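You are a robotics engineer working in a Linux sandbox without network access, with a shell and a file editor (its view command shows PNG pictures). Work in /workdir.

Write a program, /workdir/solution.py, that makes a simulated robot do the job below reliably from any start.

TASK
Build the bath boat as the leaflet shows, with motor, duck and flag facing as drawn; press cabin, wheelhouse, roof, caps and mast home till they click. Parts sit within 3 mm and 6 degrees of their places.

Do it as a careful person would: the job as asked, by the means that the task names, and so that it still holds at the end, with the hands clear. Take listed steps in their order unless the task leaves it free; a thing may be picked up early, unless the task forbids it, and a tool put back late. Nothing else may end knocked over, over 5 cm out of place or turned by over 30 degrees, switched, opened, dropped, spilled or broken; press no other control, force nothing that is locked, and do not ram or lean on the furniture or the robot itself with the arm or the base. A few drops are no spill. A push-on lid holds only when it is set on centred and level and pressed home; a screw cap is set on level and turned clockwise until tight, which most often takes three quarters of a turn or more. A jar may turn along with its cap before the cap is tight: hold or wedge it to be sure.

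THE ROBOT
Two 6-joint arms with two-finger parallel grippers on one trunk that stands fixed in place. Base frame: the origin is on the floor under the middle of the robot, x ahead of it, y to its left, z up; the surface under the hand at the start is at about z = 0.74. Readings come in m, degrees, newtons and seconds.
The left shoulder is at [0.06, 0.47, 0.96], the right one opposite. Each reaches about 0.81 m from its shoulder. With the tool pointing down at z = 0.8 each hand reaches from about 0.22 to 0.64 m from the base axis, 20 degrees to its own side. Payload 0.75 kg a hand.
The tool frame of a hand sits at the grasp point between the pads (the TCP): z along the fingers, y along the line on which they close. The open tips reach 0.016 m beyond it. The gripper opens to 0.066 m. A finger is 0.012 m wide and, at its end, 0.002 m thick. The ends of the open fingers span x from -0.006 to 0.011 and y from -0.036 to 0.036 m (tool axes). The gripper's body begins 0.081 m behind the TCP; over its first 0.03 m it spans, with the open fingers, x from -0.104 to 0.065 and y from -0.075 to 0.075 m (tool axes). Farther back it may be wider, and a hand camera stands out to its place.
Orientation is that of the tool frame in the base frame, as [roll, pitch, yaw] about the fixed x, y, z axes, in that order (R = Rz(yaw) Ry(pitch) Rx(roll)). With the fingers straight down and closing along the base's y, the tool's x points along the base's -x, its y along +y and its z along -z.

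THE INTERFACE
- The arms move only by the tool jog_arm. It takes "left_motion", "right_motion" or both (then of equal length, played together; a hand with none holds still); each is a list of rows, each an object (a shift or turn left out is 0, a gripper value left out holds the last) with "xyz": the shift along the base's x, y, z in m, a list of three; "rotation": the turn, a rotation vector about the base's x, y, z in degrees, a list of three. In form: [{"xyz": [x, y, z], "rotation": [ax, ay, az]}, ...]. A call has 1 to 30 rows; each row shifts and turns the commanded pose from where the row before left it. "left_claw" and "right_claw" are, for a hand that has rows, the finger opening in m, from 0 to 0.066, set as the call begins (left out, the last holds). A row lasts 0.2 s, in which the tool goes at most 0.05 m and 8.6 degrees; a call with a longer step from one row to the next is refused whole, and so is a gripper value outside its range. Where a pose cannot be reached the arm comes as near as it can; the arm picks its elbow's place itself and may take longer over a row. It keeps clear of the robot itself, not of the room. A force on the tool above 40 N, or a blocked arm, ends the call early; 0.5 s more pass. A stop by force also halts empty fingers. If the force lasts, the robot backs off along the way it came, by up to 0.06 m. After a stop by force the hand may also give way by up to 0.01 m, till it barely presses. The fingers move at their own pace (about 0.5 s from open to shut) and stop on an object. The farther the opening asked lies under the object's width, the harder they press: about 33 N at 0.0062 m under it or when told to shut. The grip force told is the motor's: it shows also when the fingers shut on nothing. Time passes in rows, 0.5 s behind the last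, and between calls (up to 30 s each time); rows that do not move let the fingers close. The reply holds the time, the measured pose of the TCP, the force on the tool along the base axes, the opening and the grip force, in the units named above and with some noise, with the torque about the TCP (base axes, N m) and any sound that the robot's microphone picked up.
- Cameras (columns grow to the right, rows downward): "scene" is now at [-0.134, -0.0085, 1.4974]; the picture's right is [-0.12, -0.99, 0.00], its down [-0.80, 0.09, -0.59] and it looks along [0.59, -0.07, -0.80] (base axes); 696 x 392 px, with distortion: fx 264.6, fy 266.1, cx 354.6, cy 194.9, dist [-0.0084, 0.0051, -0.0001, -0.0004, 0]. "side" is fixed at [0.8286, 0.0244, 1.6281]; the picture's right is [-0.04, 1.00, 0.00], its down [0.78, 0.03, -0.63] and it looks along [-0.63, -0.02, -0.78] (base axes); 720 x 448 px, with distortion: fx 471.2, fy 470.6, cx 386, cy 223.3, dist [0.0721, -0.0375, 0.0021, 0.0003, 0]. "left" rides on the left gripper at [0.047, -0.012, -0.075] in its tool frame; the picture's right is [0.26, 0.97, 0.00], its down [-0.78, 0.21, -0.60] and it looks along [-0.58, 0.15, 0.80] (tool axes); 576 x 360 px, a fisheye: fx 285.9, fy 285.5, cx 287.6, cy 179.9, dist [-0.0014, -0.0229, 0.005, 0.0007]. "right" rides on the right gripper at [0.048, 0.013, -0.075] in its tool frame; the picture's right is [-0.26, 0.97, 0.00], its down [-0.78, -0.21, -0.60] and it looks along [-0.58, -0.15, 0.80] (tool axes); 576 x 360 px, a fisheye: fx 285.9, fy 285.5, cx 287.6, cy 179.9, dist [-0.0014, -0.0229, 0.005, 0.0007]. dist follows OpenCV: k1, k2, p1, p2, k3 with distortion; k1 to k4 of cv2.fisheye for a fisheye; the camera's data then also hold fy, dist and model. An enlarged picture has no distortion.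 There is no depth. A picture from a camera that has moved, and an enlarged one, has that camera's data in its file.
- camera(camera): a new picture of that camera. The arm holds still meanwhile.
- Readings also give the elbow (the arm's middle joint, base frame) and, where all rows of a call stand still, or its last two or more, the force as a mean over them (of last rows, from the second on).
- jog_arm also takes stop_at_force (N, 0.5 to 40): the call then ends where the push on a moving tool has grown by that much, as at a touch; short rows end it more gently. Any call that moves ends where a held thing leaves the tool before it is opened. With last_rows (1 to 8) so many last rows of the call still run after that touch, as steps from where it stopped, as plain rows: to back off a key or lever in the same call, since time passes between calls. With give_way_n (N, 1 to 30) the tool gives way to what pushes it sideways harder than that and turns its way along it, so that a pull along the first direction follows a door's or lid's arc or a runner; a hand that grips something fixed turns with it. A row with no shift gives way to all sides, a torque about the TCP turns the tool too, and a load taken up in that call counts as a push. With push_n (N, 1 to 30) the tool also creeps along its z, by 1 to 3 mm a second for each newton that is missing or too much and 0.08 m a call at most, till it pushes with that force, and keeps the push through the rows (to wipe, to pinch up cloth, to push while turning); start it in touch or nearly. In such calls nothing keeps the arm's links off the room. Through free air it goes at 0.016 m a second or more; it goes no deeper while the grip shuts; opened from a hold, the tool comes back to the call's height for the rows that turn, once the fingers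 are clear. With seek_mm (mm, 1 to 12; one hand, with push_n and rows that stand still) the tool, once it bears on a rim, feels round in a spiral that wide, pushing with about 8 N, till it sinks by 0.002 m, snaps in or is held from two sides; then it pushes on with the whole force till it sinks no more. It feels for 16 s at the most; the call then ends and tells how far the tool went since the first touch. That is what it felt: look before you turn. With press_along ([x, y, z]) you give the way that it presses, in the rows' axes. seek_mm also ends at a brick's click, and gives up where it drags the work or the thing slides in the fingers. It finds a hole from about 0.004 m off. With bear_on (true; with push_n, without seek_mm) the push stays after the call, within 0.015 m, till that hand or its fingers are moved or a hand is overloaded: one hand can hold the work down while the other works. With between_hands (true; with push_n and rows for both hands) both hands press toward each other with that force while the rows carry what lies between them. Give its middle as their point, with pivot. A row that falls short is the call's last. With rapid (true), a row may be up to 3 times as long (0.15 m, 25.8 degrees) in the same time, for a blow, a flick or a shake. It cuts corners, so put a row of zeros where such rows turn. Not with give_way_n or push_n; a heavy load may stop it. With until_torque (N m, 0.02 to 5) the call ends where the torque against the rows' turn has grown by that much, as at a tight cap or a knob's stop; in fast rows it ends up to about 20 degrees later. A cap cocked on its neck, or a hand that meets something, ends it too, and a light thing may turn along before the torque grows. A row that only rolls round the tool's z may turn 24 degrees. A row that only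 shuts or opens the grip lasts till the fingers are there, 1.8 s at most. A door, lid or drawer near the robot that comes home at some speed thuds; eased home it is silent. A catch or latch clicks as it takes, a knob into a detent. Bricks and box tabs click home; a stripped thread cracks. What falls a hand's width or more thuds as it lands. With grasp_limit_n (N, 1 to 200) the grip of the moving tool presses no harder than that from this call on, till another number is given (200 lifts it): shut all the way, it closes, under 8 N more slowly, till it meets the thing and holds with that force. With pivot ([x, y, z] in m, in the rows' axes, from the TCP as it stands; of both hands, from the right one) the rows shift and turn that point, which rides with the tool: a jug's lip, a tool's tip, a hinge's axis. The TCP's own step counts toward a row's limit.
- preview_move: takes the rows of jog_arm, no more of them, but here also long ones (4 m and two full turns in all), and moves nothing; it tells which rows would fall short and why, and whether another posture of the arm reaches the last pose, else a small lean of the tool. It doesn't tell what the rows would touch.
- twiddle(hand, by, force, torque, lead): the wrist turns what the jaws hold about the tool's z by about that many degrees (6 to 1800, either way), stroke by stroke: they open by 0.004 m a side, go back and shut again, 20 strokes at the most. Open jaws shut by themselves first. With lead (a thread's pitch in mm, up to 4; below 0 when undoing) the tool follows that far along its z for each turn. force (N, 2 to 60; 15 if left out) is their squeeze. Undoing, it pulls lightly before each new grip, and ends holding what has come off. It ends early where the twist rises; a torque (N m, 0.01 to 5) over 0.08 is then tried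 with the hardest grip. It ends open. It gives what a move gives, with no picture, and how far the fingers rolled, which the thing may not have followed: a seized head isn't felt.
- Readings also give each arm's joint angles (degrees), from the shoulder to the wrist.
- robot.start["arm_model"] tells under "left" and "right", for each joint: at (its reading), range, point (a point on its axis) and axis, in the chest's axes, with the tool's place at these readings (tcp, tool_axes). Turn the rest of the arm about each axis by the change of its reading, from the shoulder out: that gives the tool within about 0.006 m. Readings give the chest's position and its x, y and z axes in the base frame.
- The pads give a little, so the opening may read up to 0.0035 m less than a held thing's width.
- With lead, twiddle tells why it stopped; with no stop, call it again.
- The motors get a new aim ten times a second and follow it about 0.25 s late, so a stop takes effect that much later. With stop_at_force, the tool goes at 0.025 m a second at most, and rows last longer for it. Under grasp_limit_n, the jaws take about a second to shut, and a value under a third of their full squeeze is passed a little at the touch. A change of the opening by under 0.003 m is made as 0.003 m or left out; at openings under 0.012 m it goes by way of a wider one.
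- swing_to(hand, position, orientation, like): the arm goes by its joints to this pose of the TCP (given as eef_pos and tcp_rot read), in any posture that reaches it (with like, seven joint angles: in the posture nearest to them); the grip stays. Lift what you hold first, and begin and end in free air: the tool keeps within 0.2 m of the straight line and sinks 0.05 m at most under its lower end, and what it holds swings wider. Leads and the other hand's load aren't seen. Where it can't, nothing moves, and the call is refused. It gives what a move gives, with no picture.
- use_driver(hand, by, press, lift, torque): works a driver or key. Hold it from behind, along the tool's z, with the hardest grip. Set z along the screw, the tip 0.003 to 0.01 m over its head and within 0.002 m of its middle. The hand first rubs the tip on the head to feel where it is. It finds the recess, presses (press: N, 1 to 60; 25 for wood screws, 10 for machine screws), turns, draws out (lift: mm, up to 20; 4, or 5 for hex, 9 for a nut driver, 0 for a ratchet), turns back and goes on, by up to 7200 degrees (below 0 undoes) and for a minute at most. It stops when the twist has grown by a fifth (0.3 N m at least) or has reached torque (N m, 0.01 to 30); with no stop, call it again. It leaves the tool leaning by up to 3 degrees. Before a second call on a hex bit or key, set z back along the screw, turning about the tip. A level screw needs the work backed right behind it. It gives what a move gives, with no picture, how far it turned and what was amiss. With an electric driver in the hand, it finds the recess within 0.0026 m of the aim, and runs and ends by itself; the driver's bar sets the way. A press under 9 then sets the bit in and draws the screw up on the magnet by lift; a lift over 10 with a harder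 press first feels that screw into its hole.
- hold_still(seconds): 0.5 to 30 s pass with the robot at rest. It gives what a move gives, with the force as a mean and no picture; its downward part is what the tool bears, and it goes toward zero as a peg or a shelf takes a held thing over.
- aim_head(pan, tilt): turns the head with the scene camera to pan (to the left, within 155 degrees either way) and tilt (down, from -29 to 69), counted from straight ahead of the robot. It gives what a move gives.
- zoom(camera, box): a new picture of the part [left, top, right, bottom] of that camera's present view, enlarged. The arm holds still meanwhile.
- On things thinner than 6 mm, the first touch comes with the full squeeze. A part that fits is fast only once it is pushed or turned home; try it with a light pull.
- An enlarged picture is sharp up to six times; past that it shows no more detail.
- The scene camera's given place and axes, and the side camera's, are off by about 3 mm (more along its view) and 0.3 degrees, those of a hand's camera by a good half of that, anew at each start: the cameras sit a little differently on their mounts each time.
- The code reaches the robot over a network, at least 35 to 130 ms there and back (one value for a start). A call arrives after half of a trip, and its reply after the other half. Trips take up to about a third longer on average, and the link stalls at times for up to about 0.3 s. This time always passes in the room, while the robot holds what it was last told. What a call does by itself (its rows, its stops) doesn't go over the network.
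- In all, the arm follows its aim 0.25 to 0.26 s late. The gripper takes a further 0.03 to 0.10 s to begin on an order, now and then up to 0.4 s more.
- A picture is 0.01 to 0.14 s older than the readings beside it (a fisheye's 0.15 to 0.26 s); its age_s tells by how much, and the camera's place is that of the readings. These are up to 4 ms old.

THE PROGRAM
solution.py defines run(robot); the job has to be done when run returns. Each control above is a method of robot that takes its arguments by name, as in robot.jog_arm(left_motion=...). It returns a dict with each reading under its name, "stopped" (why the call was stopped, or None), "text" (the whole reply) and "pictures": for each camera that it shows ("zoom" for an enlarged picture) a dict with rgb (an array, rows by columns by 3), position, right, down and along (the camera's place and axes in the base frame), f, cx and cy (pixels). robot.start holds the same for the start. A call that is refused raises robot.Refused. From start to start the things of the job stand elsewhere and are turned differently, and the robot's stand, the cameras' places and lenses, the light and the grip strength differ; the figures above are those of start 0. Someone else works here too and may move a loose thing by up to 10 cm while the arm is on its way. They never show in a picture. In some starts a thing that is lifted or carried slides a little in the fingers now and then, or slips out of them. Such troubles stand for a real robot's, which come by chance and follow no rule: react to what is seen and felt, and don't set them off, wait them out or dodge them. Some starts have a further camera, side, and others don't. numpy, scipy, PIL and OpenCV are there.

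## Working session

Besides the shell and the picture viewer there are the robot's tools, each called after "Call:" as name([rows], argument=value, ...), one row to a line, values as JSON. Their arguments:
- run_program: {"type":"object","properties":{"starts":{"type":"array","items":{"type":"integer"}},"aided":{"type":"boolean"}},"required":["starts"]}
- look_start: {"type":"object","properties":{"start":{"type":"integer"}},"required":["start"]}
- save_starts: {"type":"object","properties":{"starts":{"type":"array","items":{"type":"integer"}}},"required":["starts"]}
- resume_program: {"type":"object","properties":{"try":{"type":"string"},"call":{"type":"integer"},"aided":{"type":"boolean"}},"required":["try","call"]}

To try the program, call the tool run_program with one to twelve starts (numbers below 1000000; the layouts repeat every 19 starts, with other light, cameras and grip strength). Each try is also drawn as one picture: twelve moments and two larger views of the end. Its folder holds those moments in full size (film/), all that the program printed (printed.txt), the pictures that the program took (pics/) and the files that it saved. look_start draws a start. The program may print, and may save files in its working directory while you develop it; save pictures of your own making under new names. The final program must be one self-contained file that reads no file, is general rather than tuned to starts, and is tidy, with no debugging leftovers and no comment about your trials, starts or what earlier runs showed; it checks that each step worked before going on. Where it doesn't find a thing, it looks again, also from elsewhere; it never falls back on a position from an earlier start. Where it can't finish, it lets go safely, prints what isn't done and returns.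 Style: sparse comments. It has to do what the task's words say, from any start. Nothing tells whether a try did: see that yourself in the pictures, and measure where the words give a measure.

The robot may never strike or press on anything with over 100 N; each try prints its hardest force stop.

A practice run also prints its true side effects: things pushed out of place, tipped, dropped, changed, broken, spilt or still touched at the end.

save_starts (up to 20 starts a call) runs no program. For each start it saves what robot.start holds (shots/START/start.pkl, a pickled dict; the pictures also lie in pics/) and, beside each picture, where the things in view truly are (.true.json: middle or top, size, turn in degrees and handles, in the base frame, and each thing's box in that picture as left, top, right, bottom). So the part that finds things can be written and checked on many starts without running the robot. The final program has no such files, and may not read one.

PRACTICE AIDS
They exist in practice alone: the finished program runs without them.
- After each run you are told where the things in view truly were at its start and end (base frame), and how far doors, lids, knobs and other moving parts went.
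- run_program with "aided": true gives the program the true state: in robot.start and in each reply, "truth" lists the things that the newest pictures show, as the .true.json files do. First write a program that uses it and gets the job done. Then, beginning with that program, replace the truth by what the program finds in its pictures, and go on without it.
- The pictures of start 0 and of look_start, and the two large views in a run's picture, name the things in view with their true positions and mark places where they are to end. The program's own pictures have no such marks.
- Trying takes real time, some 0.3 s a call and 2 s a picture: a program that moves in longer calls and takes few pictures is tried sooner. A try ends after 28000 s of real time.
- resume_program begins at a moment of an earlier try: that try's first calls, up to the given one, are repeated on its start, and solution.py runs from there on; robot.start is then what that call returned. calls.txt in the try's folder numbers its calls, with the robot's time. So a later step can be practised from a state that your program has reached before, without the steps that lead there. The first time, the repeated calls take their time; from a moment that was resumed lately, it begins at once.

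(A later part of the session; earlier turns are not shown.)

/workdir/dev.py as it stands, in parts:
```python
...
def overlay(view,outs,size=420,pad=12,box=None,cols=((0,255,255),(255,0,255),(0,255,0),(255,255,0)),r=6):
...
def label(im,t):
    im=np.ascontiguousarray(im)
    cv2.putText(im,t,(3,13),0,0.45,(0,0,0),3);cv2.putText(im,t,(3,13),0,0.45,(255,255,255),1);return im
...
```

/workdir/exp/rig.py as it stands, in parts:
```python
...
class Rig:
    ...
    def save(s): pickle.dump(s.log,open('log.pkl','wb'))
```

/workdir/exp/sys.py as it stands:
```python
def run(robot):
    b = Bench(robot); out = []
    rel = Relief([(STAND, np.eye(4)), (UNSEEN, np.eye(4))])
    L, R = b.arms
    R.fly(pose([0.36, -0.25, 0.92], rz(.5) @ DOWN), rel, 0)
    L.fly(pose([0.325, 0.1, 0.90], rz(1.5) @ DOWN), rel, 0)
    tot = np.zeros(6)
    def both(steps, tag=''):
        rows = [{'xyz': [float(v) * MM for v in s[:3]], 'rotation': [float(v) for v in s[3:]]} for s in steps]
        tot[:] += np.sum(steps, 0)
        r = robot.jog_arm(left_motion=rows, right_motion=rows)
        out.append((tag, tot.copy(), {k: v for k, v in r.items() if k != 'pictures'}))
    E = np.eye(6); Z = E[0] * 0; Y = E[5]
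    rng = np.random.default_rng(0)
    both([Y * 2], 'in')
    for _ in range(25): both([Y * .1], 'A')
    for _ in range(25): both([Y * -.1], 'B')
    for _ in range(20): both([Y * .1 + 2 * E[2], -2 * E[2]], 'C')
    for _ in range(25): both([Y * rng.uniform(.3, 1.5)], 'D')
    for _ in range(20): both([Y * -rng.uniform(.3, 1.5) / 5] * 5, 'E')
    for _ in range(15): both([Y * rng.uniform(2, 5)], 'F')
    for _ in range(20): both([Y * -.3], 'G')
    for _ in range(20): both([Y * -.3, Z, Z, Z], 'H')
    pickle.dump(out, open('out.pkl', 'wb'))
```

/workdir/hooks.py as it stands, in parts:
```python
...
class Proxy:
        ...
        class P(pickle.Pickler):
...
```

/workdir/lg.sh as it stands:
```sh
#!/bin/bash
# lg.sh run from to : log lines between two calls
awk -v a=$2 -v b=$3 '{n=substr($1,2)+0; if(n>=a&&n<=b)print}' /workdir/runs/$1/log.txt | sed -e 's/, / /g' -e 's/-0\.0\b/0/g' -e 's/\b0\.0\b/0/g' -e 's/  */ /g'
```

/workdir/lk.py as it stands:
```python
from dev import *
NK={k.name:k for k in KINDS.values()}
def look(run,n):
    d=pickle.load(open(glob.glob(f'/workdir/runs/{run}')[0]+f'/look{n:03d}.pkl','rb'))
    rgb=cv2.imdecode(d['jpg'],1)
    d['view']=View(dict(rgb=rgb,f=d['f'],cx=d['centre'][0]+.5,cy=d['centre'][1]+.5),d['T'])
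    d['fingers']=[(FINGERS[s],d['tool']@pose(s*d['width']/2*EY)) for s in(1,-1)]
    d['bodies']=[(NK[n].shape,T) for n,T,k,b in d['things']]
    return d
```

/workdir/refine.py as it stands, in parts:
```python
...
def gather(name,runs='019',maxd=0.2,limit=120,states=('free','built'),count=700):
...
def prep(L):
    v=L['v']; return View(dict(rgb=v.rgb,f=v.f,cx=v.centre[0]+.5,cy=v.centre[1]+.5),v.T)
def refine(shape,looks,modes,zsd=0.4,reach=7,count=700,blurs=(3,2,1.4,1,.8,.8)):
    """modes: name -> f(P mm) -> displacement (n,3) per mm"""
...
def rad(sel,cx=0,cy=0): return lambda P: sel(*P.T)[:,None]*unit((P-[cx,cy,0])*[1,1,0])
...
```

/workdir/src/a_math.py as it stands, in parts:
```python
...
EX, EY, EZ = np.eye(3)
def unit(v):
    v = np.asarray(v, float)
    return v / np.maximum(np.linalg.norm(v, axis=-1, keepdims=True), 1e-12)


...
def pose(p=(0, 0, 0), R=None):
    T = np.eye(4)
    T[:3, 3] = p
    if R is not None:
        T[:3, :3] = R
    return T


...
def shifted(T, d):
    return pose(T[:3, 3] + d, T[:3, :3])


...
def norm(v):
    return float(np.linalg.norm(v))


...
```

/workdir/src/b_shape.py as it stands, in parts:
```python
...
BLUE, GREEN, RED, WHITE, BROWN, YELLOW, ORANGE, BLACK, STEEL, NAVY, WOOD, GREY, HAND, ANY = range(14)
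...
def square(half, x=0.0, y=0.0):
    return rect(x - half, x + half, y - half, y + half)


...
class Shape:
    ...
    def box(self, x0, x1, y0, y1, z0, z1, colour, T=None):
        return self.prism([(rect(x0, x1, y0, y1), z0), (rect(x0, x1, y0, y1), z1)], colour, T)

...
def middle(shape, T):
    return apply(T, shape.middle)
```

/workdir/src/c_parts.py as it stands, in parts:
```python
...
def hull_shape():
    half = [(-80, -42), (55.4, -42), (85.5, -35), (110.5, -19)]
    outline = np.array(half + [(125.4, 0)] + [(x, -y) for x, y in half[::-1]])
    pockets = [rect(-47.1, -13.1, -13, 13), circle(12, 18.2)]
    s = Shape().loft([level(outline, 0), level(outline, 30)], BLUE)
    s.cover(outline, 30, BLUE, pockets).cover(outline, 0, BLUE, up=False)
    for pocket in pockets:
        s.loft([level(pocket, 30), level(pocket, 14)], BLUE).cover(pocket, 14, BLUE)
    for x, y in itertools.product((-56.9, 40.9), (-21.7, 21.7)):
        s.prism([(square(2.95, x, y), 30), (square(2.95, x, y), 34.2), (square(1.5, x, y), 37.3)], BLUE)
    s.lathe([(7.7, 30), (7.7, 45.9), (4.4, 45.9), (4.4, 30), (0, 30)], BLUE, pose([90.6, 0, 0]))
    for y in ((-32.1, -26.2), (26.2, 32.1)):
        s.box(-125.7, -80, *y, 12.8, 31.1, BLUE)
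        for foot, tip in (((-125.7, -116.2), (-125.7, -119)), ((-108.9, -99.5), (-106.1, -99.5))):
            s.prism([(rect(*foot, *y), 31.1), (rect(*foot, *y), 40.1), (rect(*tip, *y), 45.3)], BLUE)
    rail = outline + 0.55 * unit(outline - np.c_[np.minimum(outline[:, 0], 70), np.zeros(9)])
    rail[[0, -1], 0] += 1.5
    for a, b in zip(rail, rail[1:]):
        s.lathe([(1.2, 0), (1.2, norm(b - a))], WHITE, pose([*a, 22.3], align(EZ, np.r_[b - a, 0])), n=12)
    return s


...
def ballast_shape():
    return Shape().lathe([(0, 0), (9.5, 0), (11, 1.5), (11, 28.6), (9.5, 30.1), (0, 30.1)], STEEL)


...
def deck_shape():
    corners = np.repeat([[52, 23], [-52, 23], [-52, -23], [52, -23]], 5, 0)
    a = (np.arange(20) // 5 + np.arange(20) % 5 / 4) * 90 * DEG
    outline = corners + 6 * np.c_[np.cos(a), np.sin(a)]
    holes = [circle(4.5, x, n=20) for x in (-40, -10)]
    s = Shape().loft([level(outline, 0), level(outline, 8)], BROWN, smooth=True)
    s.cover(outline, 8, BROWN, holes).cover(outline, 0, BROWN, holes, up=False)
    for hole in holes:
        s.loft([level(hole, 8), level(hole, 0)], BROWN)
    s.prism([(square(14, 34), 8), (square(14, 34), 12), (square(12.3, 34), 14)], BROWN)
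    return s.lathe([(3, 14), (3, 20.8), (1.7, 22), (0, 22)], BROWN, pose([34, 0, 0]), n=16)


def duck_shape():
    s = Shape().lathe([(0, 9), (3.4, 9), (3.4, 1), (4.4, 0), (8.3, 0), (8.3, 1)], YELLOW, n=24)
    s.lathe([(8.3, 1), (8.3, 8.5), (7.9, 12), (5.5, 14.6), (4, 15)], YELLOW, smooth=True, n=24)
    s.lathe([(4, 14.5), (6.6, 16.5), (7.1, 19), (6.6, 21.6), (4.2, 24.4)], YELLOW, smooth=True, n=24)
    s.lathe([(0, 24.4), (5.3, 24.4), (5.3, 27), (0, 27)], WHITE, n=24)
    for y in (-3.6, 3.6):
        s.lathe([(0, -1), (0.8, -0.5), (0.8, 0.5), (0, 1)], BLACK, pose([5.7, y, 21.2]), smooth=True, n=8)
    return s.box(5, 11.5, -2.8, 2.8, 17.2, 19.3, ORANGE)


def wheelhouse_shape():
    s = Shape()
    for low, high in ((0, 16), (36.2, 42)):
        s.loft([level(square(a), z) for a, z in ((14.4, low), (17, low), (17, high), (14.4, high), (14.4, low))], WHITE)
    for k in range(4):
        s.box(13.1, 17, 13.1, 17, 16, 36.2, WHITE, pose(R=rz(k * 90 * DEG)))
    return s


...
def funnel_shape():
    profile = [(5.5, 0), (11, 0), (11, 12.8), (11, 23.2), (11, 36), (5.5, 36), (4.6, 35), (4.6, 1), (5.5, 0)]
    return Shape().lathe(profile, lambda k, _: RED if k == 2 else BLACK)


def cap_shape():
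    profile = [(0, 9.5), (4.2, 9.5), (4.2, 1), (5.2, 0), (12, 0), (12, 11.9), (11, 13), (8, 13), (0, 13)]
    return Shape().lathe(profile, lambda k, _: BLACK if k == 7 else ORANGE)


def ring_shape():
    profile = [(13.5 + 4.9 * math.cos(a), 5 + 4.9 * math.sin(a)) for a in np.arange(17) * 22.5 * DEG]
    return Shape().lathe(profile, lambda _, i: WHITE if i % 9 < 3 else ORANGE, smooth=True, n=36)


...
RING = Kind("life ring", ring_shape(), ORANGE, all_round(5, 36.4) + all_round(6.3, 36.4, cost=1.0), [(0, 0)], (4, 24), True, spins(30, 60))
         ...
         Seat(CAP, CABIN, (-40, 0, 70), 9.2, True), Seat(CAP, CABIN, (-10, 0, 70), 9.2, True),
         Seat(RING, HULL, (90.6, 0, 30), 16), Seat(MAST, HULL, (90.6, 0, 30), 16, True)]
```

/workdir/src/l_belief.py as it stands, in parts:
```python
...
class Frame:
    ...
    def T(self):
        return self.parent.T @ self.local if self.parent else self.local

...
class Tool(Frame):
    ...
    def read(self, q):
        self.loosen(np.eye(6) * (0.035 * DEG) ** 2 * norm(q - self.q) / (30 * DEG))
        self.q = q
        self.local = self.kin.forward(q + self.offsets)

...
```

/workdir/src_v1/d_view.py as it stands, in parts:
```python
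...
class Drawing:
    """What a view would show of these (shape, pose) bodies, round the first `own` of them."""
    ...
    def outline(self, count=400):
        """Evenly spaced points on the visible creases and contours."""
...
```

View /tmp/a.png

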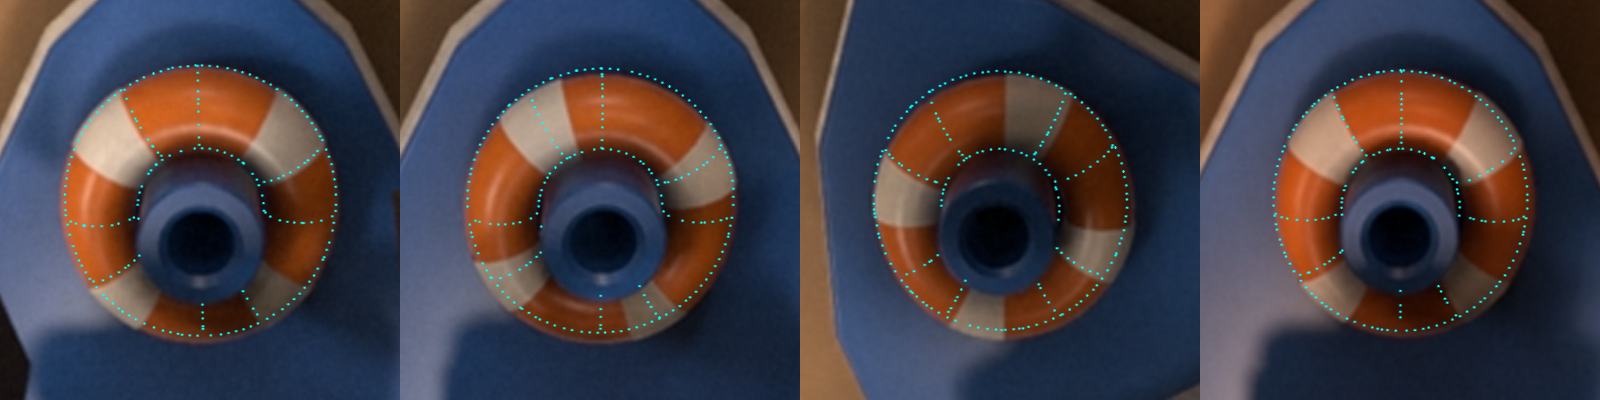

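```bash
cd /workdir; export OMP_NUM_THREADS=1 OPENBLAS_NUM_THREADS=1
cat > t.py <<'E'
from refine import *
G=gather('life ring',states=('free',),maxd=.15)
ims=[]
print([ (g['f'][9:],round(g['T'][2,3],4), round(norm(g['T'][:3,3]-g['v'].T[:3,3]),3)) for g in G[:24]])
G=[g for g in G if g['T'][2,3]<.76][:4]+gather('life ring',states=('held',),maxd=.15)[:4]
for L in G:
    v=prep(L)
    o=Drawing(v,[(RING.shape,L['T'])]+L['others'],1,300).outline(200)
    ims.append(label(overlay(v,[o],size=380,r=10,pad=25),L['f'][9:]))
Image.fromarray(np.vstack([np.hstack(ims[:4]),np.hstack(ims[4:])])).save('/tmp/a.png')
E
python t.py; grep -h "grip 0.0 -> 3[4-8]" runs/019*/log.txt | awk '{print $6}' | sort | uniq -c | tr '\n' ' '
```

```text
[('start20/look221.pkl', np.float64(0.7725), 0.119), ('start22/look233.pkl', np.float64(0.7721), 0.142), ('start24/look224.pkl', np.float64(0.748), 0.139), ('start22/look260.pkl', np.float64(0.7716), 0.131), ('start20/look200.pkl', np.float64(0.7726), 0.119), ('start22/look254.pkl', np.float64(0.7722), 0.141), ('start20/look233.pkl', np.float64(0.7731), 0.124), ('start22/look246.pkl', np.float64(0.7718), 0.133), ('start20/look242.pkl', np.float64(0.7731), 0.12), ('start20/look212.pkl', np.float64(0.7726), 0.127), ('start20/look219.pkl', np.float64(0.7727), 0.127), ('start20/look248.pkl', np.float64(0.7728), 0.135), ('start20/look234.pkl', np.float64(0.7732), 0.136), ('start20/look186.pkl', np.float64(0.7458), 0.12), ('start24/look232.pkl', np.float64(0.7723), 0.14), ('start20/look249.pkl', np.float64(0.7728), 0.119), ('start24/look240.pkl', np.float64(0.7724), 0.122), ('start20/look205.pkl', np.float64(0.7727), 0.128), ('start24/look231.pkl', np.float64(0.7722), 0.128), ('start22/look219.pkl', np.float64(0.7484), 0.143), ('start22/look240.pkl', np.float64(0.7721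), 0.141), ('start20/look267.pkl', np.float64(0.7726), 0.132), ('start24/look239.pkl', np.float64(0.7725), 0.143), ('start20/look193.pkl', np.float64(0.7728), 0.119)]
      1 35.0       4 35.1       4 35.3       7 35.4       3 35.5       1 35.6       6 36.0       1 36.2       5 36.3       2 36.4       4 36.5       1 36.6       1 38.7       6 38.8       8 38.9 
```

View /tmp/a.png

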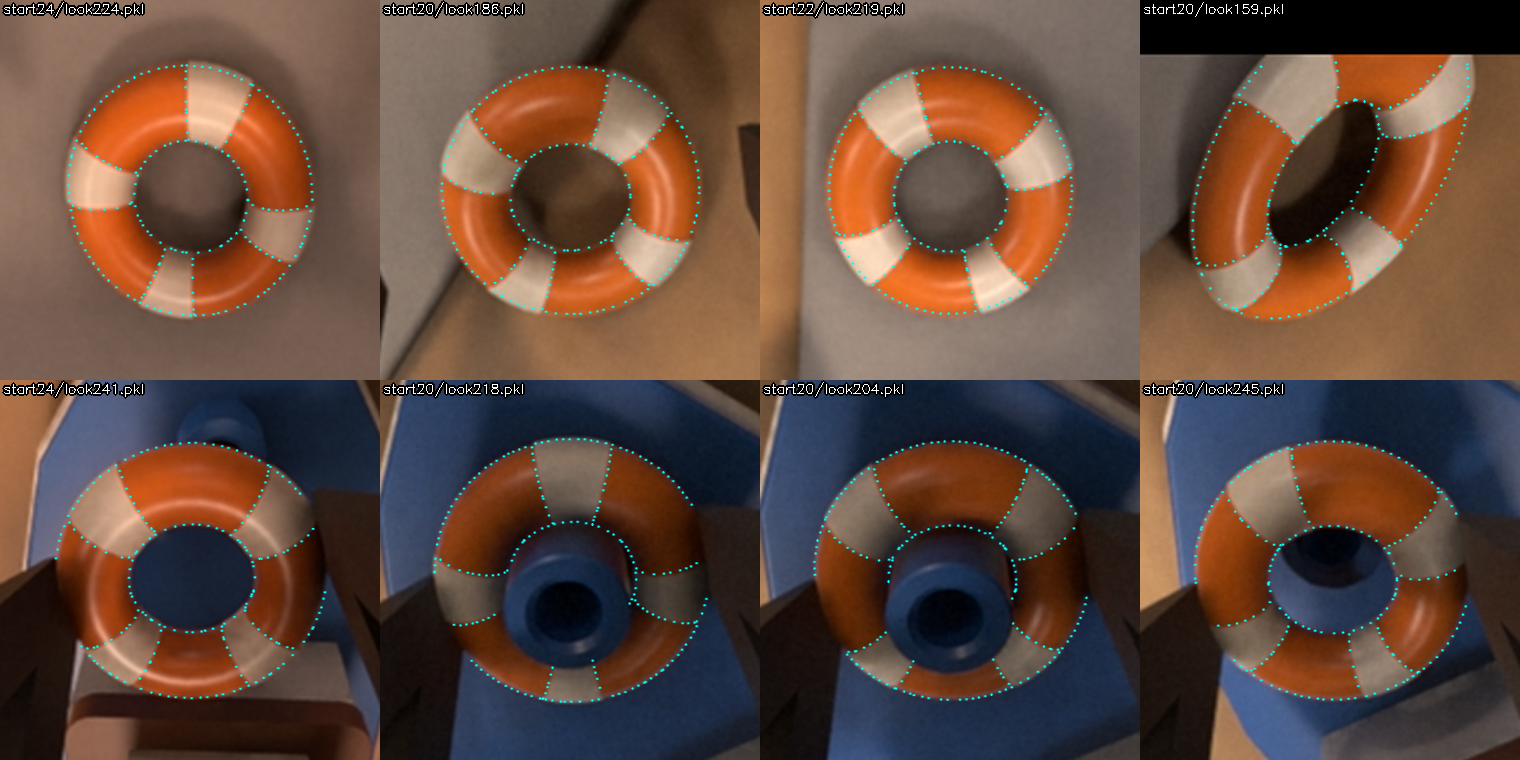

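```bash
cd /workdir; export OMP_NUM_THREADS=1 OPENBLAS_NUM_THREADS=1
cat > t.py <<'E'
from refine import *
al=lambda x,y,z:x>-1e9
def tube(P):
    r=unit(P*[1,1,0]); return unit(P-13.5*r-5*EZ)
white=lambda P: (np.degrees(np.arctan2(P[:,1],P[:,0]))%90<30.5)
G=gather('life ring',states=('free','built'),limit=400,maxd=.2)
for z0 in (.748,.770):
    H=[]
    for g in G:
        T=g['T']
        if abs(T[2,3]-z0)<.004 and abs(T[2,2])>.999:
            s=middle(RING.shape,T)-g['v'].T[:3,3]; H.append(dict(g,T=shifted(T,s*(z0-T[2,3])/s[2])))
    print(z0,np.round(np.mean([g['T'][2,3]-z0 for g in G if abs(g['T'][2,3]-z0)<.004])*1000,2))
    refine(RING.shape,H,dict(R=rad(al),r=tube,w=lambda P:tube(P)*white(P)[:,None]),zsd=.05)
E
python t.py
```

```text
0.748 -0.8
15 looks: R=+0.16(0.02) r=-0.01(0.02) w=+0.26(0.03) dz 0.0
0.77 2.02
92 looks: R=+0.17(0.01) r=+0.14(0.01) w=+0.24(0.01) dz -0.0
```

```bash
cd /workdir; export OMP_NUM_THREADS=1 OPENBLAS_NUM_THREADS=1
python - <<'E'
def sub(f,a,b,n=1):
    s=open(f).read(); assert s.count(a)>=1,(f,a); open(f,'w').write(s.replace(a,b))
f='src/c_parts.py'
sub(f,'(13.5 + 4.9 * math.cos(a), 5 + 4.9 * math.sin(a))','(13.67 + 5.07 * math.cos(a), 5.05 + 5.07 * math.sin(a))')
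sub(f,'s.box(5, 11.5, -2.8, 2.8, 17.2, 19.3, ORANGE)','s.box(5, 10.8, -2.8, 2.8, 17.2, 19.3, ORANGE)')
sub(f,'[(4, 14.5), (6.6, 16.5), (7.1, 19), (6.6, 21.6), (4.2, 24.4)]','[(4, 14.5), (6.8, 16.5), (7.3, 19), (6.8, 21.6), (4.2, 24.8)]')
sub(f,'[(0, 24.4), (5.3, 24.4), (5.3, 27), (0, 27)]','[(0, 24.8), (5.4, 24.8), (5.4, 27.1), (0, 27.1)]')
sub(f,'pose([5.7, y, 21.2])','pose([5.85, y, 21.2])')
sub(f,'(8.3, 0), (8.3, 1)]','(8.4, 0), (8.4, 1)]')
sub(f,'[(8.3, 1), (8.3, 8.5), (7.9, 12), (5.5, 14.6), (4, 15)]','[(8.4, 1), (8.4, 8.5), (8, 12), (5.6, 14.6), (4, 15)]')
sub(f,'(12, 11.9), (11, 13), (8, 13)','(12, 12.4), (11.6, 12.9), (7.9, 12.9)')
sub(f,'(7.9, 12.9), (0, 13)]','(7.9, 12.9), (0, 12.9)]')
sub(f,'[(5.5, 0), (11, 0), (11, 12.8), (11, 23.2), (11, 36), (5.5, 36), (4.6, 35), (4.6, 1), (5.5, 0)]','[(5.2, 0), (11, 0), (11, 12.85), (11, 23.15), (11, 36), (5.2, 36), (4.4, 35), (4.4, 1), (5.2, 0)]')
sub(f,'(square(14, 34), 8), (square(14, 34), 12), (square(12.3, 34), 14)','(square(13.8, 34), 8), (square(13.8, 34), 11.9), (square(12.4, 34), 13.9)')
sub(f,'(3, 14), (3, 20.8)','(3, 13.9), (3, 20.8)')
sub(f,'((14.4, low), (17, low), (17, high), (14.4, high), (14.4, low))','((14.25, low), (17, low), (17, high), (14.25, high), (14.25, low))')
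sub(f,'[(7.7, 30), (7.7, 45.9), (4.4, 45.9), (4.4, 30), (0, 30)], BLUE, pose([90.6, 0, 0])','[(7.8, 30), (7.8, 46.3), (4.4, 46.3), (4.4, 30), (0, 30)], BLUE, pose([90.4, 0, 0])')
sub(f,'(90.6, 0, 30)','(90.4, 0, 30)')
sub(f,'[(0, 0), (9.5, 0), (11, 1.5), (11, 28.6), (9.5, 30.1), (0, 30.1)]','[(0, 0), (9.5, 0), (11, 1.5), (11, 28.8), (9.5, 30.3), (0, 30.3)]')
E
python sm.py 019_start{19,20,21,22,23,24,25,26,27,28,29,30} | grep -v "^5 duck\|^6 wheelh\|^12 life\|^7 roof" | cut -c1-260
```

```text
== 019_start19
2 paddle wheel @171+107: Sl7.6(23->60) 192!paddle wheel has slid Sl9.4(60->27) Sr6.3(30->60) Fl0.3(1->0)
9 funnel @799+74: Sr5.4(40->50) Fr0.4(0->0) ~~~
13 mast @991+80: Sr5.4(30->60) Fr0.0(0->0) ~snap@16
== 019_start20
1 ballast @182+113: Sl8.9(2->2) Sl6.3(50->40) Fl0.9(0->0) ~~~
2 paddle wheel @295+73: Fl0.3(0->0) 317!paddle wheel has slid Sl2.8(0->0) Fl0.3(4->0)
3 cabin @368+54: Fl0.0(0->0) ~~snap@21
4 deck @422+102: Fl1.2(0->0) 440[stopped in row 8 (left hand): the held thing left the t] 440!stopped in row 8 (left hand): held thing lef 444LOSE deck Fl1.2(0->0) Fl1.2(0->0) ~~~~
10 cap @1121+54: Fr1.2(0->0) ~~~snap@16
13 mast @1678+86: Sr5.4(31->60) Sr5.2(41->50) Fr0.0(1->0) snap@16
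== 019_start21
1 ballast @140+98: Fl0.9(10->0) ~~180!ballast has slid Sl3.8(1->24) Fr0.8(0->0)
3 cabin @287+126: Sl7.5(8->0) Sl4.7(40->50) 348LOSE wheelhouse Fl0.0(0->0) ~~snap@21
4 deck @413+61: Fl1.3(0->0) ~~~~
== 019_start22
start @0+115: 62LOSE hull 62!hull is not where it was
0 motor @115+0: 115!no way to take motor to its place 115!motor 
1 ballast @115+69: Fl0.8(0->0) 154!ballast is not square Fl2.1(6->1) ~
3 cabin @225+100: Sl7.1(0->0) Sl4.6(40->50) Fl0.0(0->0) snap@21
9 funnel @1221+49: Fr0.4(1->0) ~~~
13 mast @1638+118: Sr8.8(9->7) Sr5.4(30->60) ~Fr0.0(0->0) ~snap@26
== 019_start23
start @0+97: 79!hull has slid
4 deck @263+56: Fl1.2(0->0) ~~~
8 funnel @1182+89: Sr5.3(51->40) 1202LOSE cap Fr0.6(10->10) ~
9 funnel @1271+48: Fr0.4(0->0) ~~~
10 cap @1319+55: Fr1.4(0->0) ~~snap@21
11 cap @1374+54: Fr0.8(0->0) ~~snap@16
13 mast @1833+2: 1833!no way to take mast to its place 1833!mast 
== 019_start24
1 ballast @191+129: Fl0.8(0->0) ~~~~~242!ballast is not square Fl2.1(1->0) 248!ballast has slid Sl3.9(1->22) 252LOSE hull Fl0.5(0->0)
4 deck @400+69: Fl1.2(0->0) 412[stopped in row 5 (left hand): the force on the tool pas] 412!stopped in row 5 (left hand): force on tool  Fl1.2(0->0) ~~~
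9 funnel @1229+224: Fr1.7(0->0) ~~~~1287!funnel does not go in Sr4.9(1->1) Fr2.2(10->10) ~~1349!funnel does not go in Sr4.7(11->13) 1354LOSE hull 1354!funnel has slid Sr4.7(3->11) 1377LOSE hull Fr2.2(10->10) ~~
10 cap @1453+46: Fr1.7(10->10) ~~snap@16
11 cap @1499+51: Fr1.2(0->0) 1502LOSE life ring ~~snap@10
13 mast @1706+128: Sr10.9(10->6) Sr5.5(31->60) ~~Fr0.0(1->0) ~snap@21
== 019_start25
0 motor @84+118: Sl7.9(0->0) 88LOSE motor 88!motor is not where it was Sl8.0(0->0) 118!motor has slid Sl8.0(1->1) Sl5.4(50->40) Fl0.8(0->0)
4 deck @328+53: Fl1.5(0->0) ~~~
== 019_start26
0 motor @83+16: Sl8.7(0->0) 87LOSE motor 87!motor is not where it was 99!no way to take motor to its place 99!motor 
2 paddle wheel @137+68: Fl0.3(7->0) ~~174!paddle wheel has slid Fl0.4(1->5) ~
8 funnel @931+48: Fr0.7(10->11) ~~~~
9 funnel @979+213: Fr0.4(0->0) ~~~~~1033!funnel is not square Sr2.9(2->6) Fr0.4(0->0) ~~1095!funnel does not go in Fr1.8(3->3) ~~1127!funnel does not go in Sr3.0(8->7) Fr0.5(0->0) ~~~
13 mast @1413+111: Sr8.7(11->10) Sr5.1(51->40) Fr0.0(0->0) snap@21
== 019_start27
0 motor @85+87: Sl6.6(40->50) 90LOSE motor 90!motor is not where it was Sl6.6(40->50) Fl0.8(0->0) 156LOSE funnel
3 cabin @258+75: Sl4.6(40->50) Fl0.0(0->0) ~snap@21
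== 019_start28
0 motor @86+135: Sl12.6(10->10) Sl9.4(10->10) Sr6.4(30->60) 167!motor has slid Sr5.7(59->60) Fr0.9(0->0)
3 cabin @296+55: Fl0.0(0->0) ~~snap@26
9 funnel @1063+113: Sr5.5(41->50) Fr0.4(0->0) ~~~~~~peck ~~
10 cap @1176+48: Fr1.1(0->0) ~~~~snap@21
11 cap @1224+47: Fr1.0(0->0) ~~~~snap@21
13 mast @1308+87: Sr5.8(40->50) ~Fr0.0(1->0) snap@26
== 019_start29
8 funnel @944+437: Fr1.7(20->20) ~~nosit[0.3,0.2,-8.0][0.0,0.1,0.0] Fl0.6(0->0) ~nosit[-1.1,0.1,-7.3][0.0,-0.5,0.0] Fl0.6(0->0) nosit[-1.5,0.0,-3.2][0.2,-0.5,0.0] Fl0.6(0->0) nosit[-0.7,0.2,-6.5][-0.3,0.1,0.0] Fl0.6(0->0) nosit[-0.6,0.7,-6.3][-0.2,0.0,0.0] Fl0
9 funnel @1381+446: Fl0.6(1->0) nosit[-0.5,-0.2,-6.7][-0.4,0.9,0.0] Fl0.6(1->0) ~nosit[-1.0,0.3,-6.9][-0.0,0.5,0.0] Fl0.6(0->0) ~nosit[-1.1,0.0,-7.0][0.2,0.4,0.0] Fl0.6(0->0) nosit[-0.4,0.3,-7.1][0.3,0.4,0.0] Fl0.6(0->0) nosit[-1.0,-0.3,-7.1][-0.1,0.4,0.0] Fl0
10 cap @1827+47: Fr2.8(20->20) 1847!cap has slid Fr2.0(18->19) snap@16
11 cap @1874+55: Fr2.1(10->10) ~~~snap@16
13 mast @1967+83: Sr5.5(40->50) Fr0.0(2->0) ~snap@21
== 019_start30
0 motor @87+57: Fl0.8(0->0) ~~~~
4 deck @265+58: Fl1.6(0->0) ~~~~
```

```bash
cd /workdir; python sm.py 019_start29 019_start23 | grep "^6 wheelh"; n=$(grep -m1 "STEP 6" runs/019_start29/log.txt | awk '{print $NF}'); ./lg.sh 019_start29 $n 900 | grep -E "PLAN|press|TEXT|SITS|TROUBLE|ENGAGED|RELEASE|LOSE|SETDOWN|DRAG" | cut -c1-140 | head -60
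```

```text
6 wheelhouse @415+384: Sl9.3(0->0) Fl6.4(60->30) ~~~~~~~~~~~~~~~~~~~~591!wheelhouse does not find its seat Sl5.1(30->30) Fl1.9(0->0) ~~snap@21 nosit[2.6,-0.0,-0.5][0.4,-0.2,-0.8] Fl3.6(0->0) 695!wheelhouse is not square Sl4.3(3->1) Fl1.8(1->0) Fl1.8(0->0) Sr8.9(40->40) Sr7.1(45->50) 799!wheelhouse 
6 wheelhouse @651+316: Sl8.9(0->0) Fl6.3(60->30) ~~~~~~~~~~~~peck 783!wheelhouse is not square Sl5.0(30->30) Fl2.1(10->10) snap@21 nosit[3.2,0.1,-0.2][-0.2,-0.0,-0.3] Fl3.6(0->0) Fl3.6(0->1) 907[stopped in row 5 (left hand): the force on the tool pas] 907!stopped in row 5 (left hand): force on tool  Sl4.6(0->1) Fl2.1(10->
[415] SITS duck True [2.4 0.1 0.4] [-0.3 0.2 -0.3]
[415] PLAN wheelhouse left final False cost 9.3 lean 0->0 w34 goal [0.38 0.321 0.765] t 0
[431] SETDOWN wheelhouse
[441] RELEASE at 0.5
[446] PLAN wheelhouse left final True cost 6.4 lean 60->30 w34 goal [0.345 -0.014 0.805] t 0
[446] SITS wheelhouse False [-315.0 46.1 -59.9] [1.7 90.0 -1.8]
[591] TROUBLE the wheelhouse does not find its seat
[592] PLAN wheelhouse left final False cost 5.1 lean 30->30 w34 goal [0.41 0.25 0.748] hold t 1066.1
[592] SETDOWN wheelhouse
[601] RELEASE at 0.8
[606] PLAN wheelhouse left final True cost 1.9 lean 0->0 w34 goal [0.344 -0.001 0.805] t 0
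[606] SITS wheelhouse False [-250.7 70.6 -56.7] [0.1 -0.1 -30.7]
[649] ENGAGED aside [0. 0. 0.]
[650] DRAG [0.3 -1.0 0.8]
[652] press 10 [7.1 -12.6 11.8] h 0.7 ([-1.9 -2.7 0.7] [-0.2 -0.2 0.7]) w32.8 
[653] press 16 [-4.3 7.2 9.3] h 0.7 ([-2.2 -2.2 0.7] [-0.3 -0.3 0.6]) w32.8 
[654] TEXT None ['heard: snap']
[654] press 21 [4.6 -7.8 21.8] h -0.6 ([-2.2 -1.8 -0.6] [-0.3 -0.2 0.6]) w32.8 CLICK
[655] press 3 [-3.8 5.2 4.3] h -0.3 ([-2.2 -1.8 -0.3] [-0.3 -0.2 0.6]) w32.8 CLICK
[655] DRAG [-2.2 -1.8 -0.3]
[655] RELEASE at -0.3
[660] SITS wheelhouse False [2.6 0 -0.5] [0.4 -0.2 -0.8]
[660] PLAN wheelhouse left final True cost 3.6 lean 0->0 w34 goal [0.345 0.001 0.805] t 0
[660] SITS wheelhouse False [2.6 0 -0.5] [0.4 -0.2 -0.8]
[691] ENGAGED aside [0. 0. 0.]
[692] DRAG [1.3 0.3 0.5]
[695] TROUBLE the wheelhouse is not square in its seat
[696] PLAN wheelhouse left final False cost 4.3 lean 3->1 w34 goal [0.47 0.27 0.748] hold t 1236.8
[696] SETDOWN wheelhouse
[706] RELEASE at 7.6
[711] PLAN wheelhouse left final True cost 1.8 lean 1->0 w34 goal [0.345 0.012 0.805] t 0
[711] SITS wheelhouse False [-242.8 149.9 -58.0] [-0.6 0.2 24.2]
[715] PLAN wheelhouse left final True cost 1.8 lean 0->0 w34 goal [0.345 0.012 0.805] t 0
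[715] SITS wheelhouse False [-244.7 149.8 -51.7] [-0.2 -0.5 24.7]
[746] ENGAGED aside [0. 0. 0.]
[747] DRAG [1.6 -2.5 2.2]
[749] press 10 [1.2 -1.6 11.5] h -1.3 ([1.3 -2.1 -1.3] [0 -0.3 -0.4]) w32.8 
[750] press 16 [4.0 -7.1 18.4] h -1.4 ([1.5 -2.1 -1.4] [0 -0.4 -0.4]) w32.8 
[751] press 21 [5.5 -9.6 20.4] h -1.6 ([1.5 -2.1 -1.6] [0.1 -0.3 -0.4]) w32.8 
[752] press 26 [3.7 -7.2 24.2] h -1.6 ([1.4 -2.0 -1.6] [0.1 -0.3 -0.4]) w32.8 
[753] press 30 [3.9 -6.1 27.9] h -2.3 ([1.1 -1.7 -2.3] [-0.1 -0.3 -0.4]) w32.8 
[754] press 32 [4.6 -7.5 34.0] h -2.5 ([0.9 -1.4 -2.5] [-0.1 -0.3 -0.4]) w32.8 
[755] press 34 [1.0 -2.2 33.4] h -2.5 ([0.9 -1.3 -2.5] [-0.1 -0.3 -0.4]) w32.8 
[756] press 34 [1.6 -2.8 34.3] h -2.5 ([0.8 -1.2 -2.5] [-0.1 -0.3 -0.4]) w32.8 
[757] press 3 [-2.3 4.0 1.4] h -1.3 ([3.0 -4.5 -1.3] [0.3 -0.1 -0.4]) w32.8 
[757] DRAG [3.0 -4.5 -1.3]
[757] RELEASE at -1.3
[762] SITS wheelhouse True [0.8 0.5 -0.4] [-0.3 -0.3 -2.1]
[762] PLAN wheelhouse right final False cost 8.9 lean 40->40 w34 goal [0.47 -0.31 0.748] t 0
[780] SETDOWN wheelhouse
[790] RELEASE at 10.2
[795] PLAN wheelhouse right final False cost 7.1 lean 45->50 w34 goal [0.47 -0.32 0.748] t 0
[799] TROUBLE the wheelhouse is not in place (it does not click)
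[799] PLAN roof right final True cost 7.0 lean 50->27 w40 goal [0.459 -0.324 0.767] t 0
[799] SITS roof False [32.7 20.9 78.3] [10.4 -76.7 -14.2]
[803] LOSE wheelhouse
[835] ENGAGED aside [0. 0. 0.]
[840] DRAG [0.4 2.6 3.0]
[843] TROUBLE the roof is not square in its seat
[860] PLAN roof right final False cost 10.7 lean 3->39 w40 goal [0.464 -0.236 0.768] hold t 0
```

```bash
cd /workdir; ./lg.sh 019_start24 402 414 | cut -c1-170 | grep -v "fit "; echo; ./lg.sh 019_start24 1250 1287 | grep -v "fit \| go p\|= hull\|= cabin" | cut -c1-150
```

```text
[402] l go p[0.3369 0.3559 0.898] off [4.2 0.6 11.1] [-0.5 -0.3 -0.4] F [10 -5 -1] w65.9 q [-22 -1 124 0 58 66]
[403] l go p[0.3308 0.3564 0.8076] off [-1.9 1.1 2.0] [-0.4 -0.4 -0.4] F [3 0 4] w65.9 q [-22 11 131 0 39 66]
[403] LOOK 62 l ['deck']
[404] = deck at [0.3294 0.3605 0.7591] yaw -87.7 tilt 0.1 sd [0.2 0.3 0.4] [0.2 0.2 0.2] true [0.329 0.358 0.759] -87.0 0
[405] l go p[0.3302 0.3556 0.7965] off [-2.3 0 -1.1] [-0.2 0.4 -0.3] F [0 1 4] w65.9 q -+++--
[405] miss [2.4 -0.1 1.1] [0.3 -0.1 0.3] 
[406] l grip 66.0 -> 65.9 F [-1 1 4] 0
[407] l go p[0.3317 0.3557 0.787] off [0.1 -0.3 -0.7] [-0.1 0.1 0.1] F [-1 1 4] w65.9 q -+++--
[407] miss [0 0.2 0.7] [0.2 0 -0.2] 
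[407] LOOK 63 l ['deck']
[408] = deck at [0.3295 0.3605 0.7591] yaw -87.6 tilt 0.2 sd [0.2 0.2 0.3] [0.1 0.2 0.2] true [0.329 0.358 0.759] -87.0 0
[409] l go p[0.3303 0.3564 0.7794] off [-0.6 0.2 -0.2] [0.3 0.3 0.2] F [-2 2 4] w65.9 q -+++-0
[409] miss [0.7 -0.2 0.2] [-0.3 -0.3 -0.2] 
[410] l go p[0.3329 0.3552 0.773] off [2.8 -1.2 2.3] [-0.3 -0.5 -0.2] F [3 -2 9] w65.9 q -+++--
[410] miss [-2.9 1.3 -2.4] [0.1 0.6 0.1] 
[411] l go p[0.333 0.3552 0.7726] off [3.4 -1.5 6.8] [-0.5 -0.8 -0.6] F [4 -1 29] w65.9 q -+++--
[411] miss [-3.6 1.6 -6.9] [0.4 0.9 0.7] 
[412] TEXT stopped in row 5 (left hand): the force on the tool passed its limit at 40 N (the readings are from after the stop); the commanded pose is now the measured one
[412] TROUBLE stopped in row 5 (left hand): the force on the tool passed its limit at 40 N (the readings are from after the stop); the commanded pose is now the measured 
[413] TEXT None ['stops so far: 1 the hardest at 40 N']
[413] l go p[0.3329 0.3549 0.7731] off [0 0 0.2] [0 0 0.1] F [4 -3 8] w65.9 q [-23 17 132 0 32 66]
[414] TEXT None ['stops so far: 1 the hardest at 40 N']
[414] l go p[0.3314 0.3557 0.7772] off [-1.5 0.8 -1.8] [0.2 0.3 0] F [2 -1 -7] w65.9 q 0-0-++
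[414] miss [1.5 -0.8 1.8] [-0.2 -0.2 0] 

[1250] TEXT None ['stops so far: 1 the hardest at 40 N']
[1250] miss [-0.1 -1.5 -5.6] [0.8 -0.4 0.4] h 64.6
[1250] LOOK 185 r ['funnel' 'hull' 'cabin']
[1251] = funnel at [0.3258 0.0517 0.8873] yaw -106.4 tilt 0.5 sd [0.2 0.3 0.5] [0.5 0.5 0.2] true [0.327 0.051 0.887] 60.0 1
[1251] in hand [0.7 -0.2 -0.7] [0.1 0.6 -0.1] offset [0.5 3.1 64.5] tilt 0.6
[1252] TEXT None ['stops so far: 1 the hardest at 40 N']
[1252] miss [-0.4 2.4 3.1] [2.0 -0.7 -0.3] h 50.9
[1253] TEXT None ['stops so far: 1 the hardest at 40 N']
[1253] miss [1.1 2.1 4.5] [2.5 -1.3 0.1] h 45.5
[1253] LOOK 186 r ['funnel' 'hull' 'cabin']
[1254] = funnel at [0.3239 0.047 0.8683] yaw -106.1 tilt 2.8 sd [0.2 0.3 0.5] [0.5 0.5 0.2] true [0.325 0.047 0.868] 60.0 4
[1254] in hand [0.6 -0.2 -0.6] [0 0.5 -0.1] offset [-1.6 -2.3 45.5] tilt 2.9
[1254] ENGAGE entry 45.0
[1255] TEXT None ['stops so far: 1 the hardest at 40 N']
[1255] miss [1.1 1.2 4.0] [2.5 -1.3 0.1] h 43.5
[1256] TEXT None ['stops so far: 1 the hardest at 40 N']
[1256] miss [0.8 2.7 2.6] [0.3 0.1 0] h 43.9
[1257] TEXT None ['stops so far: 1 the hardest at 40 N']
[1257] miss [0.5 0.1 0.4] [-0.4 0.1 0] h 46.1
[1258] TEXT None ['stops so far: 1 the hardest at 40 N']
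[1258] miss [0.4 1.2 -1.1] [-0.3 0.1 0] h 47.6
[1259] TEXT None ['stops so far: 1 the hardest at 40 N']
[1259] miss [-1.0 -0.2 -2.7] [-0.7 0.5 0.1] h 43.2
[1260] TEXT None ['stops so far: 1 the hardest at 40 N']
[1260] miss [-0.7 -0.4 -3.4] [-0.7 0.4 0.1] h 43.4
[1261] TEXT None ['stops so far: 1 the hardest at 40 N']
[1261] shake 0.0015 [2.0 3.0 -1.0] h 46.1 ([-0.1 -2.0 46.1] [-0.4 0.3 0.1]) 
[1262] TEXT None ['stops so far: 1 the hardest at 40 N']
[1262] miss [-0.5 0.6 -4.1] [-0.9 0.5 0.2] h 44.1
[1263] TEXT None ['stops so far: 1 the hardest at 40 N']
[1263] shake 0.003 [5.0 9.0 1.0] h 44.4 ([0.4 -2.7 44.4] [-0.5 0.5 0.2]) 
[1264] TEXT None ['stops so far: 1 the hardest at 40 N']
[1264] miss [-2.1 -2.2 -6.0] [-0.6 0.4 0.2] h 63.0
[1265] TEXT None ['stops so far: 1 the hardest at 40 N']
[1265] miss [0.7 0.3 -1.8] [0.6 -0.6 -0.2] h 52.8
[1265] LOOK 187 r ['funnel' 'hull' 'cabin']
[1266] = funnel at [0.3241 0.0486 0.8758] yaw -105.9 tilt 0.5 sd [0.2 0.3 0.5] [0.5 0.5 0.2] true [0.326 0.048 0.876] 60.0 2
[1266] in hand [0.7 -0.1 -0.5] [-0.2 0.7 -0.1] offset [-0.9 2.3 53.0] tilt 0.6
[1267] TEXT None ['stops so far: 1 the hardest at 40 N']
[1267] miss [2.2 1.3 2.9] [1.5 -1.0 -0.1] h 44.6
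[1268] TEXT None ['stops so far: 1 the hardest at 40 N']
[1268] miss [1.3 1.8 2.0] [1.7 -0.7 0.1] h 44.5
[1269] TEXT None ['stops so far: 1 the hardest at 40 N']
[1269] miss [0.6 1.6 0.6] [1.8 -0.6 0.1] h 45.9
[1270] TEXT None ['stops so far: 1 the hardest at 40 N']
[1270] miss [0.1 0.3 4.9] [1.6 -0.6 -0.3] h 41.6
[1271] TEXT None ['stops so far: 1 the hardest at 40 N']
[1271] miss [0 -0.1 0.1] [1.5 -0.6 0] h 40.4
[1271] ENGAGED aside [0. 0. 0.]
[1272] TEXT None ['stops so far: 1 the hardest at 40 N']
[1272] miss [1.9 3.5 2.8] [2.4 -1.0 0] h 25.7
[1273] TEXT None ['stops so far: 1 the hardest at 40 N']
[1273] miss [-0.3 -0.8 -11.6] [0.6 0 0.1] h 25.2
[1274] TEXT None ['stops so far: 1 the hardest at 40 N']
[1274] shake 0.002 [-2.0 -3.0 12.0] h 25.2 ([0.4 1.1 25.2] [0.4 0.1 0.1]) 
[1275] TEXT None ['stops so far: 1 the hardest at 40 N']
[1275] miss [-2.1 -3.1 -12.0] [-0.1 0.6 0.1] h 25.2
[1276] TEXT None ['stops so far: 1 the hardest at 40 N']
[1276] shake 0.002 [6.0 12.0 15.0] h 25.5 ([3.3 5.1 25.5] [-0.6 0.9 0]) 
[1277] TEXT None ['stops so far: 1 the hardest at 40 N']
[1277] miss [-3.0 -4.5 -11.9] [-0.8 0.6 0] h 25.4
[1277] DRAG [3.0 4.5 25.4]
[1277] LOOK 188 r ['funnel' 'hull' 'cabin']
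[1278] find_again funnel False
[1278] in hand [0.7 -0.1 -0.5] [-0.2 0.7 0] offset [0.1 0.1 25.7] tilt 1.0
[1279] TEXT None ['stops so far: 1 the hardest at 40 N']
[1279] press 8 [-7.9 -15.0 4.8] h 25.4 ([0.7 0.5 25.4] [-0.7 0.6 0.4]) w20.4 
[1280] TEXT None ['stops so far: 1 the hardest at 40 N']
[1280] press 12 [5.7 11.4 16.7] h 25.3 ([0.6 0.3 25.3] [-0.6 0.4 0.5]) w20.4 
[1281] TEXT None ['stops so far: 1 the hardest at 40 N']
[1281] press 16 [6.3 12.8 17.3] h 25.3 ([0.5 0.4 25.3] [-0.6 0.3 0.5]) w20.4 
[1282] TEXT None ['stops so far: 1 the hardest at 40 N']
[1282] press 20 [4.9 9.9 20.6] h 25.2 ([0.6 0.2 25.2] [-0.6 0.3 0.5]) w20.4 
[1283] TEXT None ['stops so far: 1 the hardest at 40 N']
[1283] press 24 [-5.0 -9.6 17.4] h 23.6 ([0.3 -0.3 23.6] [-0.5 0.3 0.5]) w20.4 
[1284] TEXT None ['stops so far: 1 the hardest at 40 N']
[1284] press 3 [-8.9 -18.4 2.3] h 23.7 ([0.2 -0.4 23.7] [0 0.1 0.5]) w20.4 
[1284] DRAG [0.2 -0.4 23.7]
[1285] TEXT None ['stops so far: 1 the hardest at 40 N']
[1285] miss [-0.4 -0.5 -0.4] [-0.1 0 0] h 30.1
[1286] TEXT None ['stops so far: 1 the hardest at 40 N']
[1286] miss [0.2 0.6 2.7] [0.2 -0.1 0] h 42.1
[1287] TEXT None ['stops so far: 1 the hardest at 40 N']
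[1287] miss [0.1 0.3 -1.6] [0 0 0] h 61.6
[1287] TROUBLE the funnel does not go in
```

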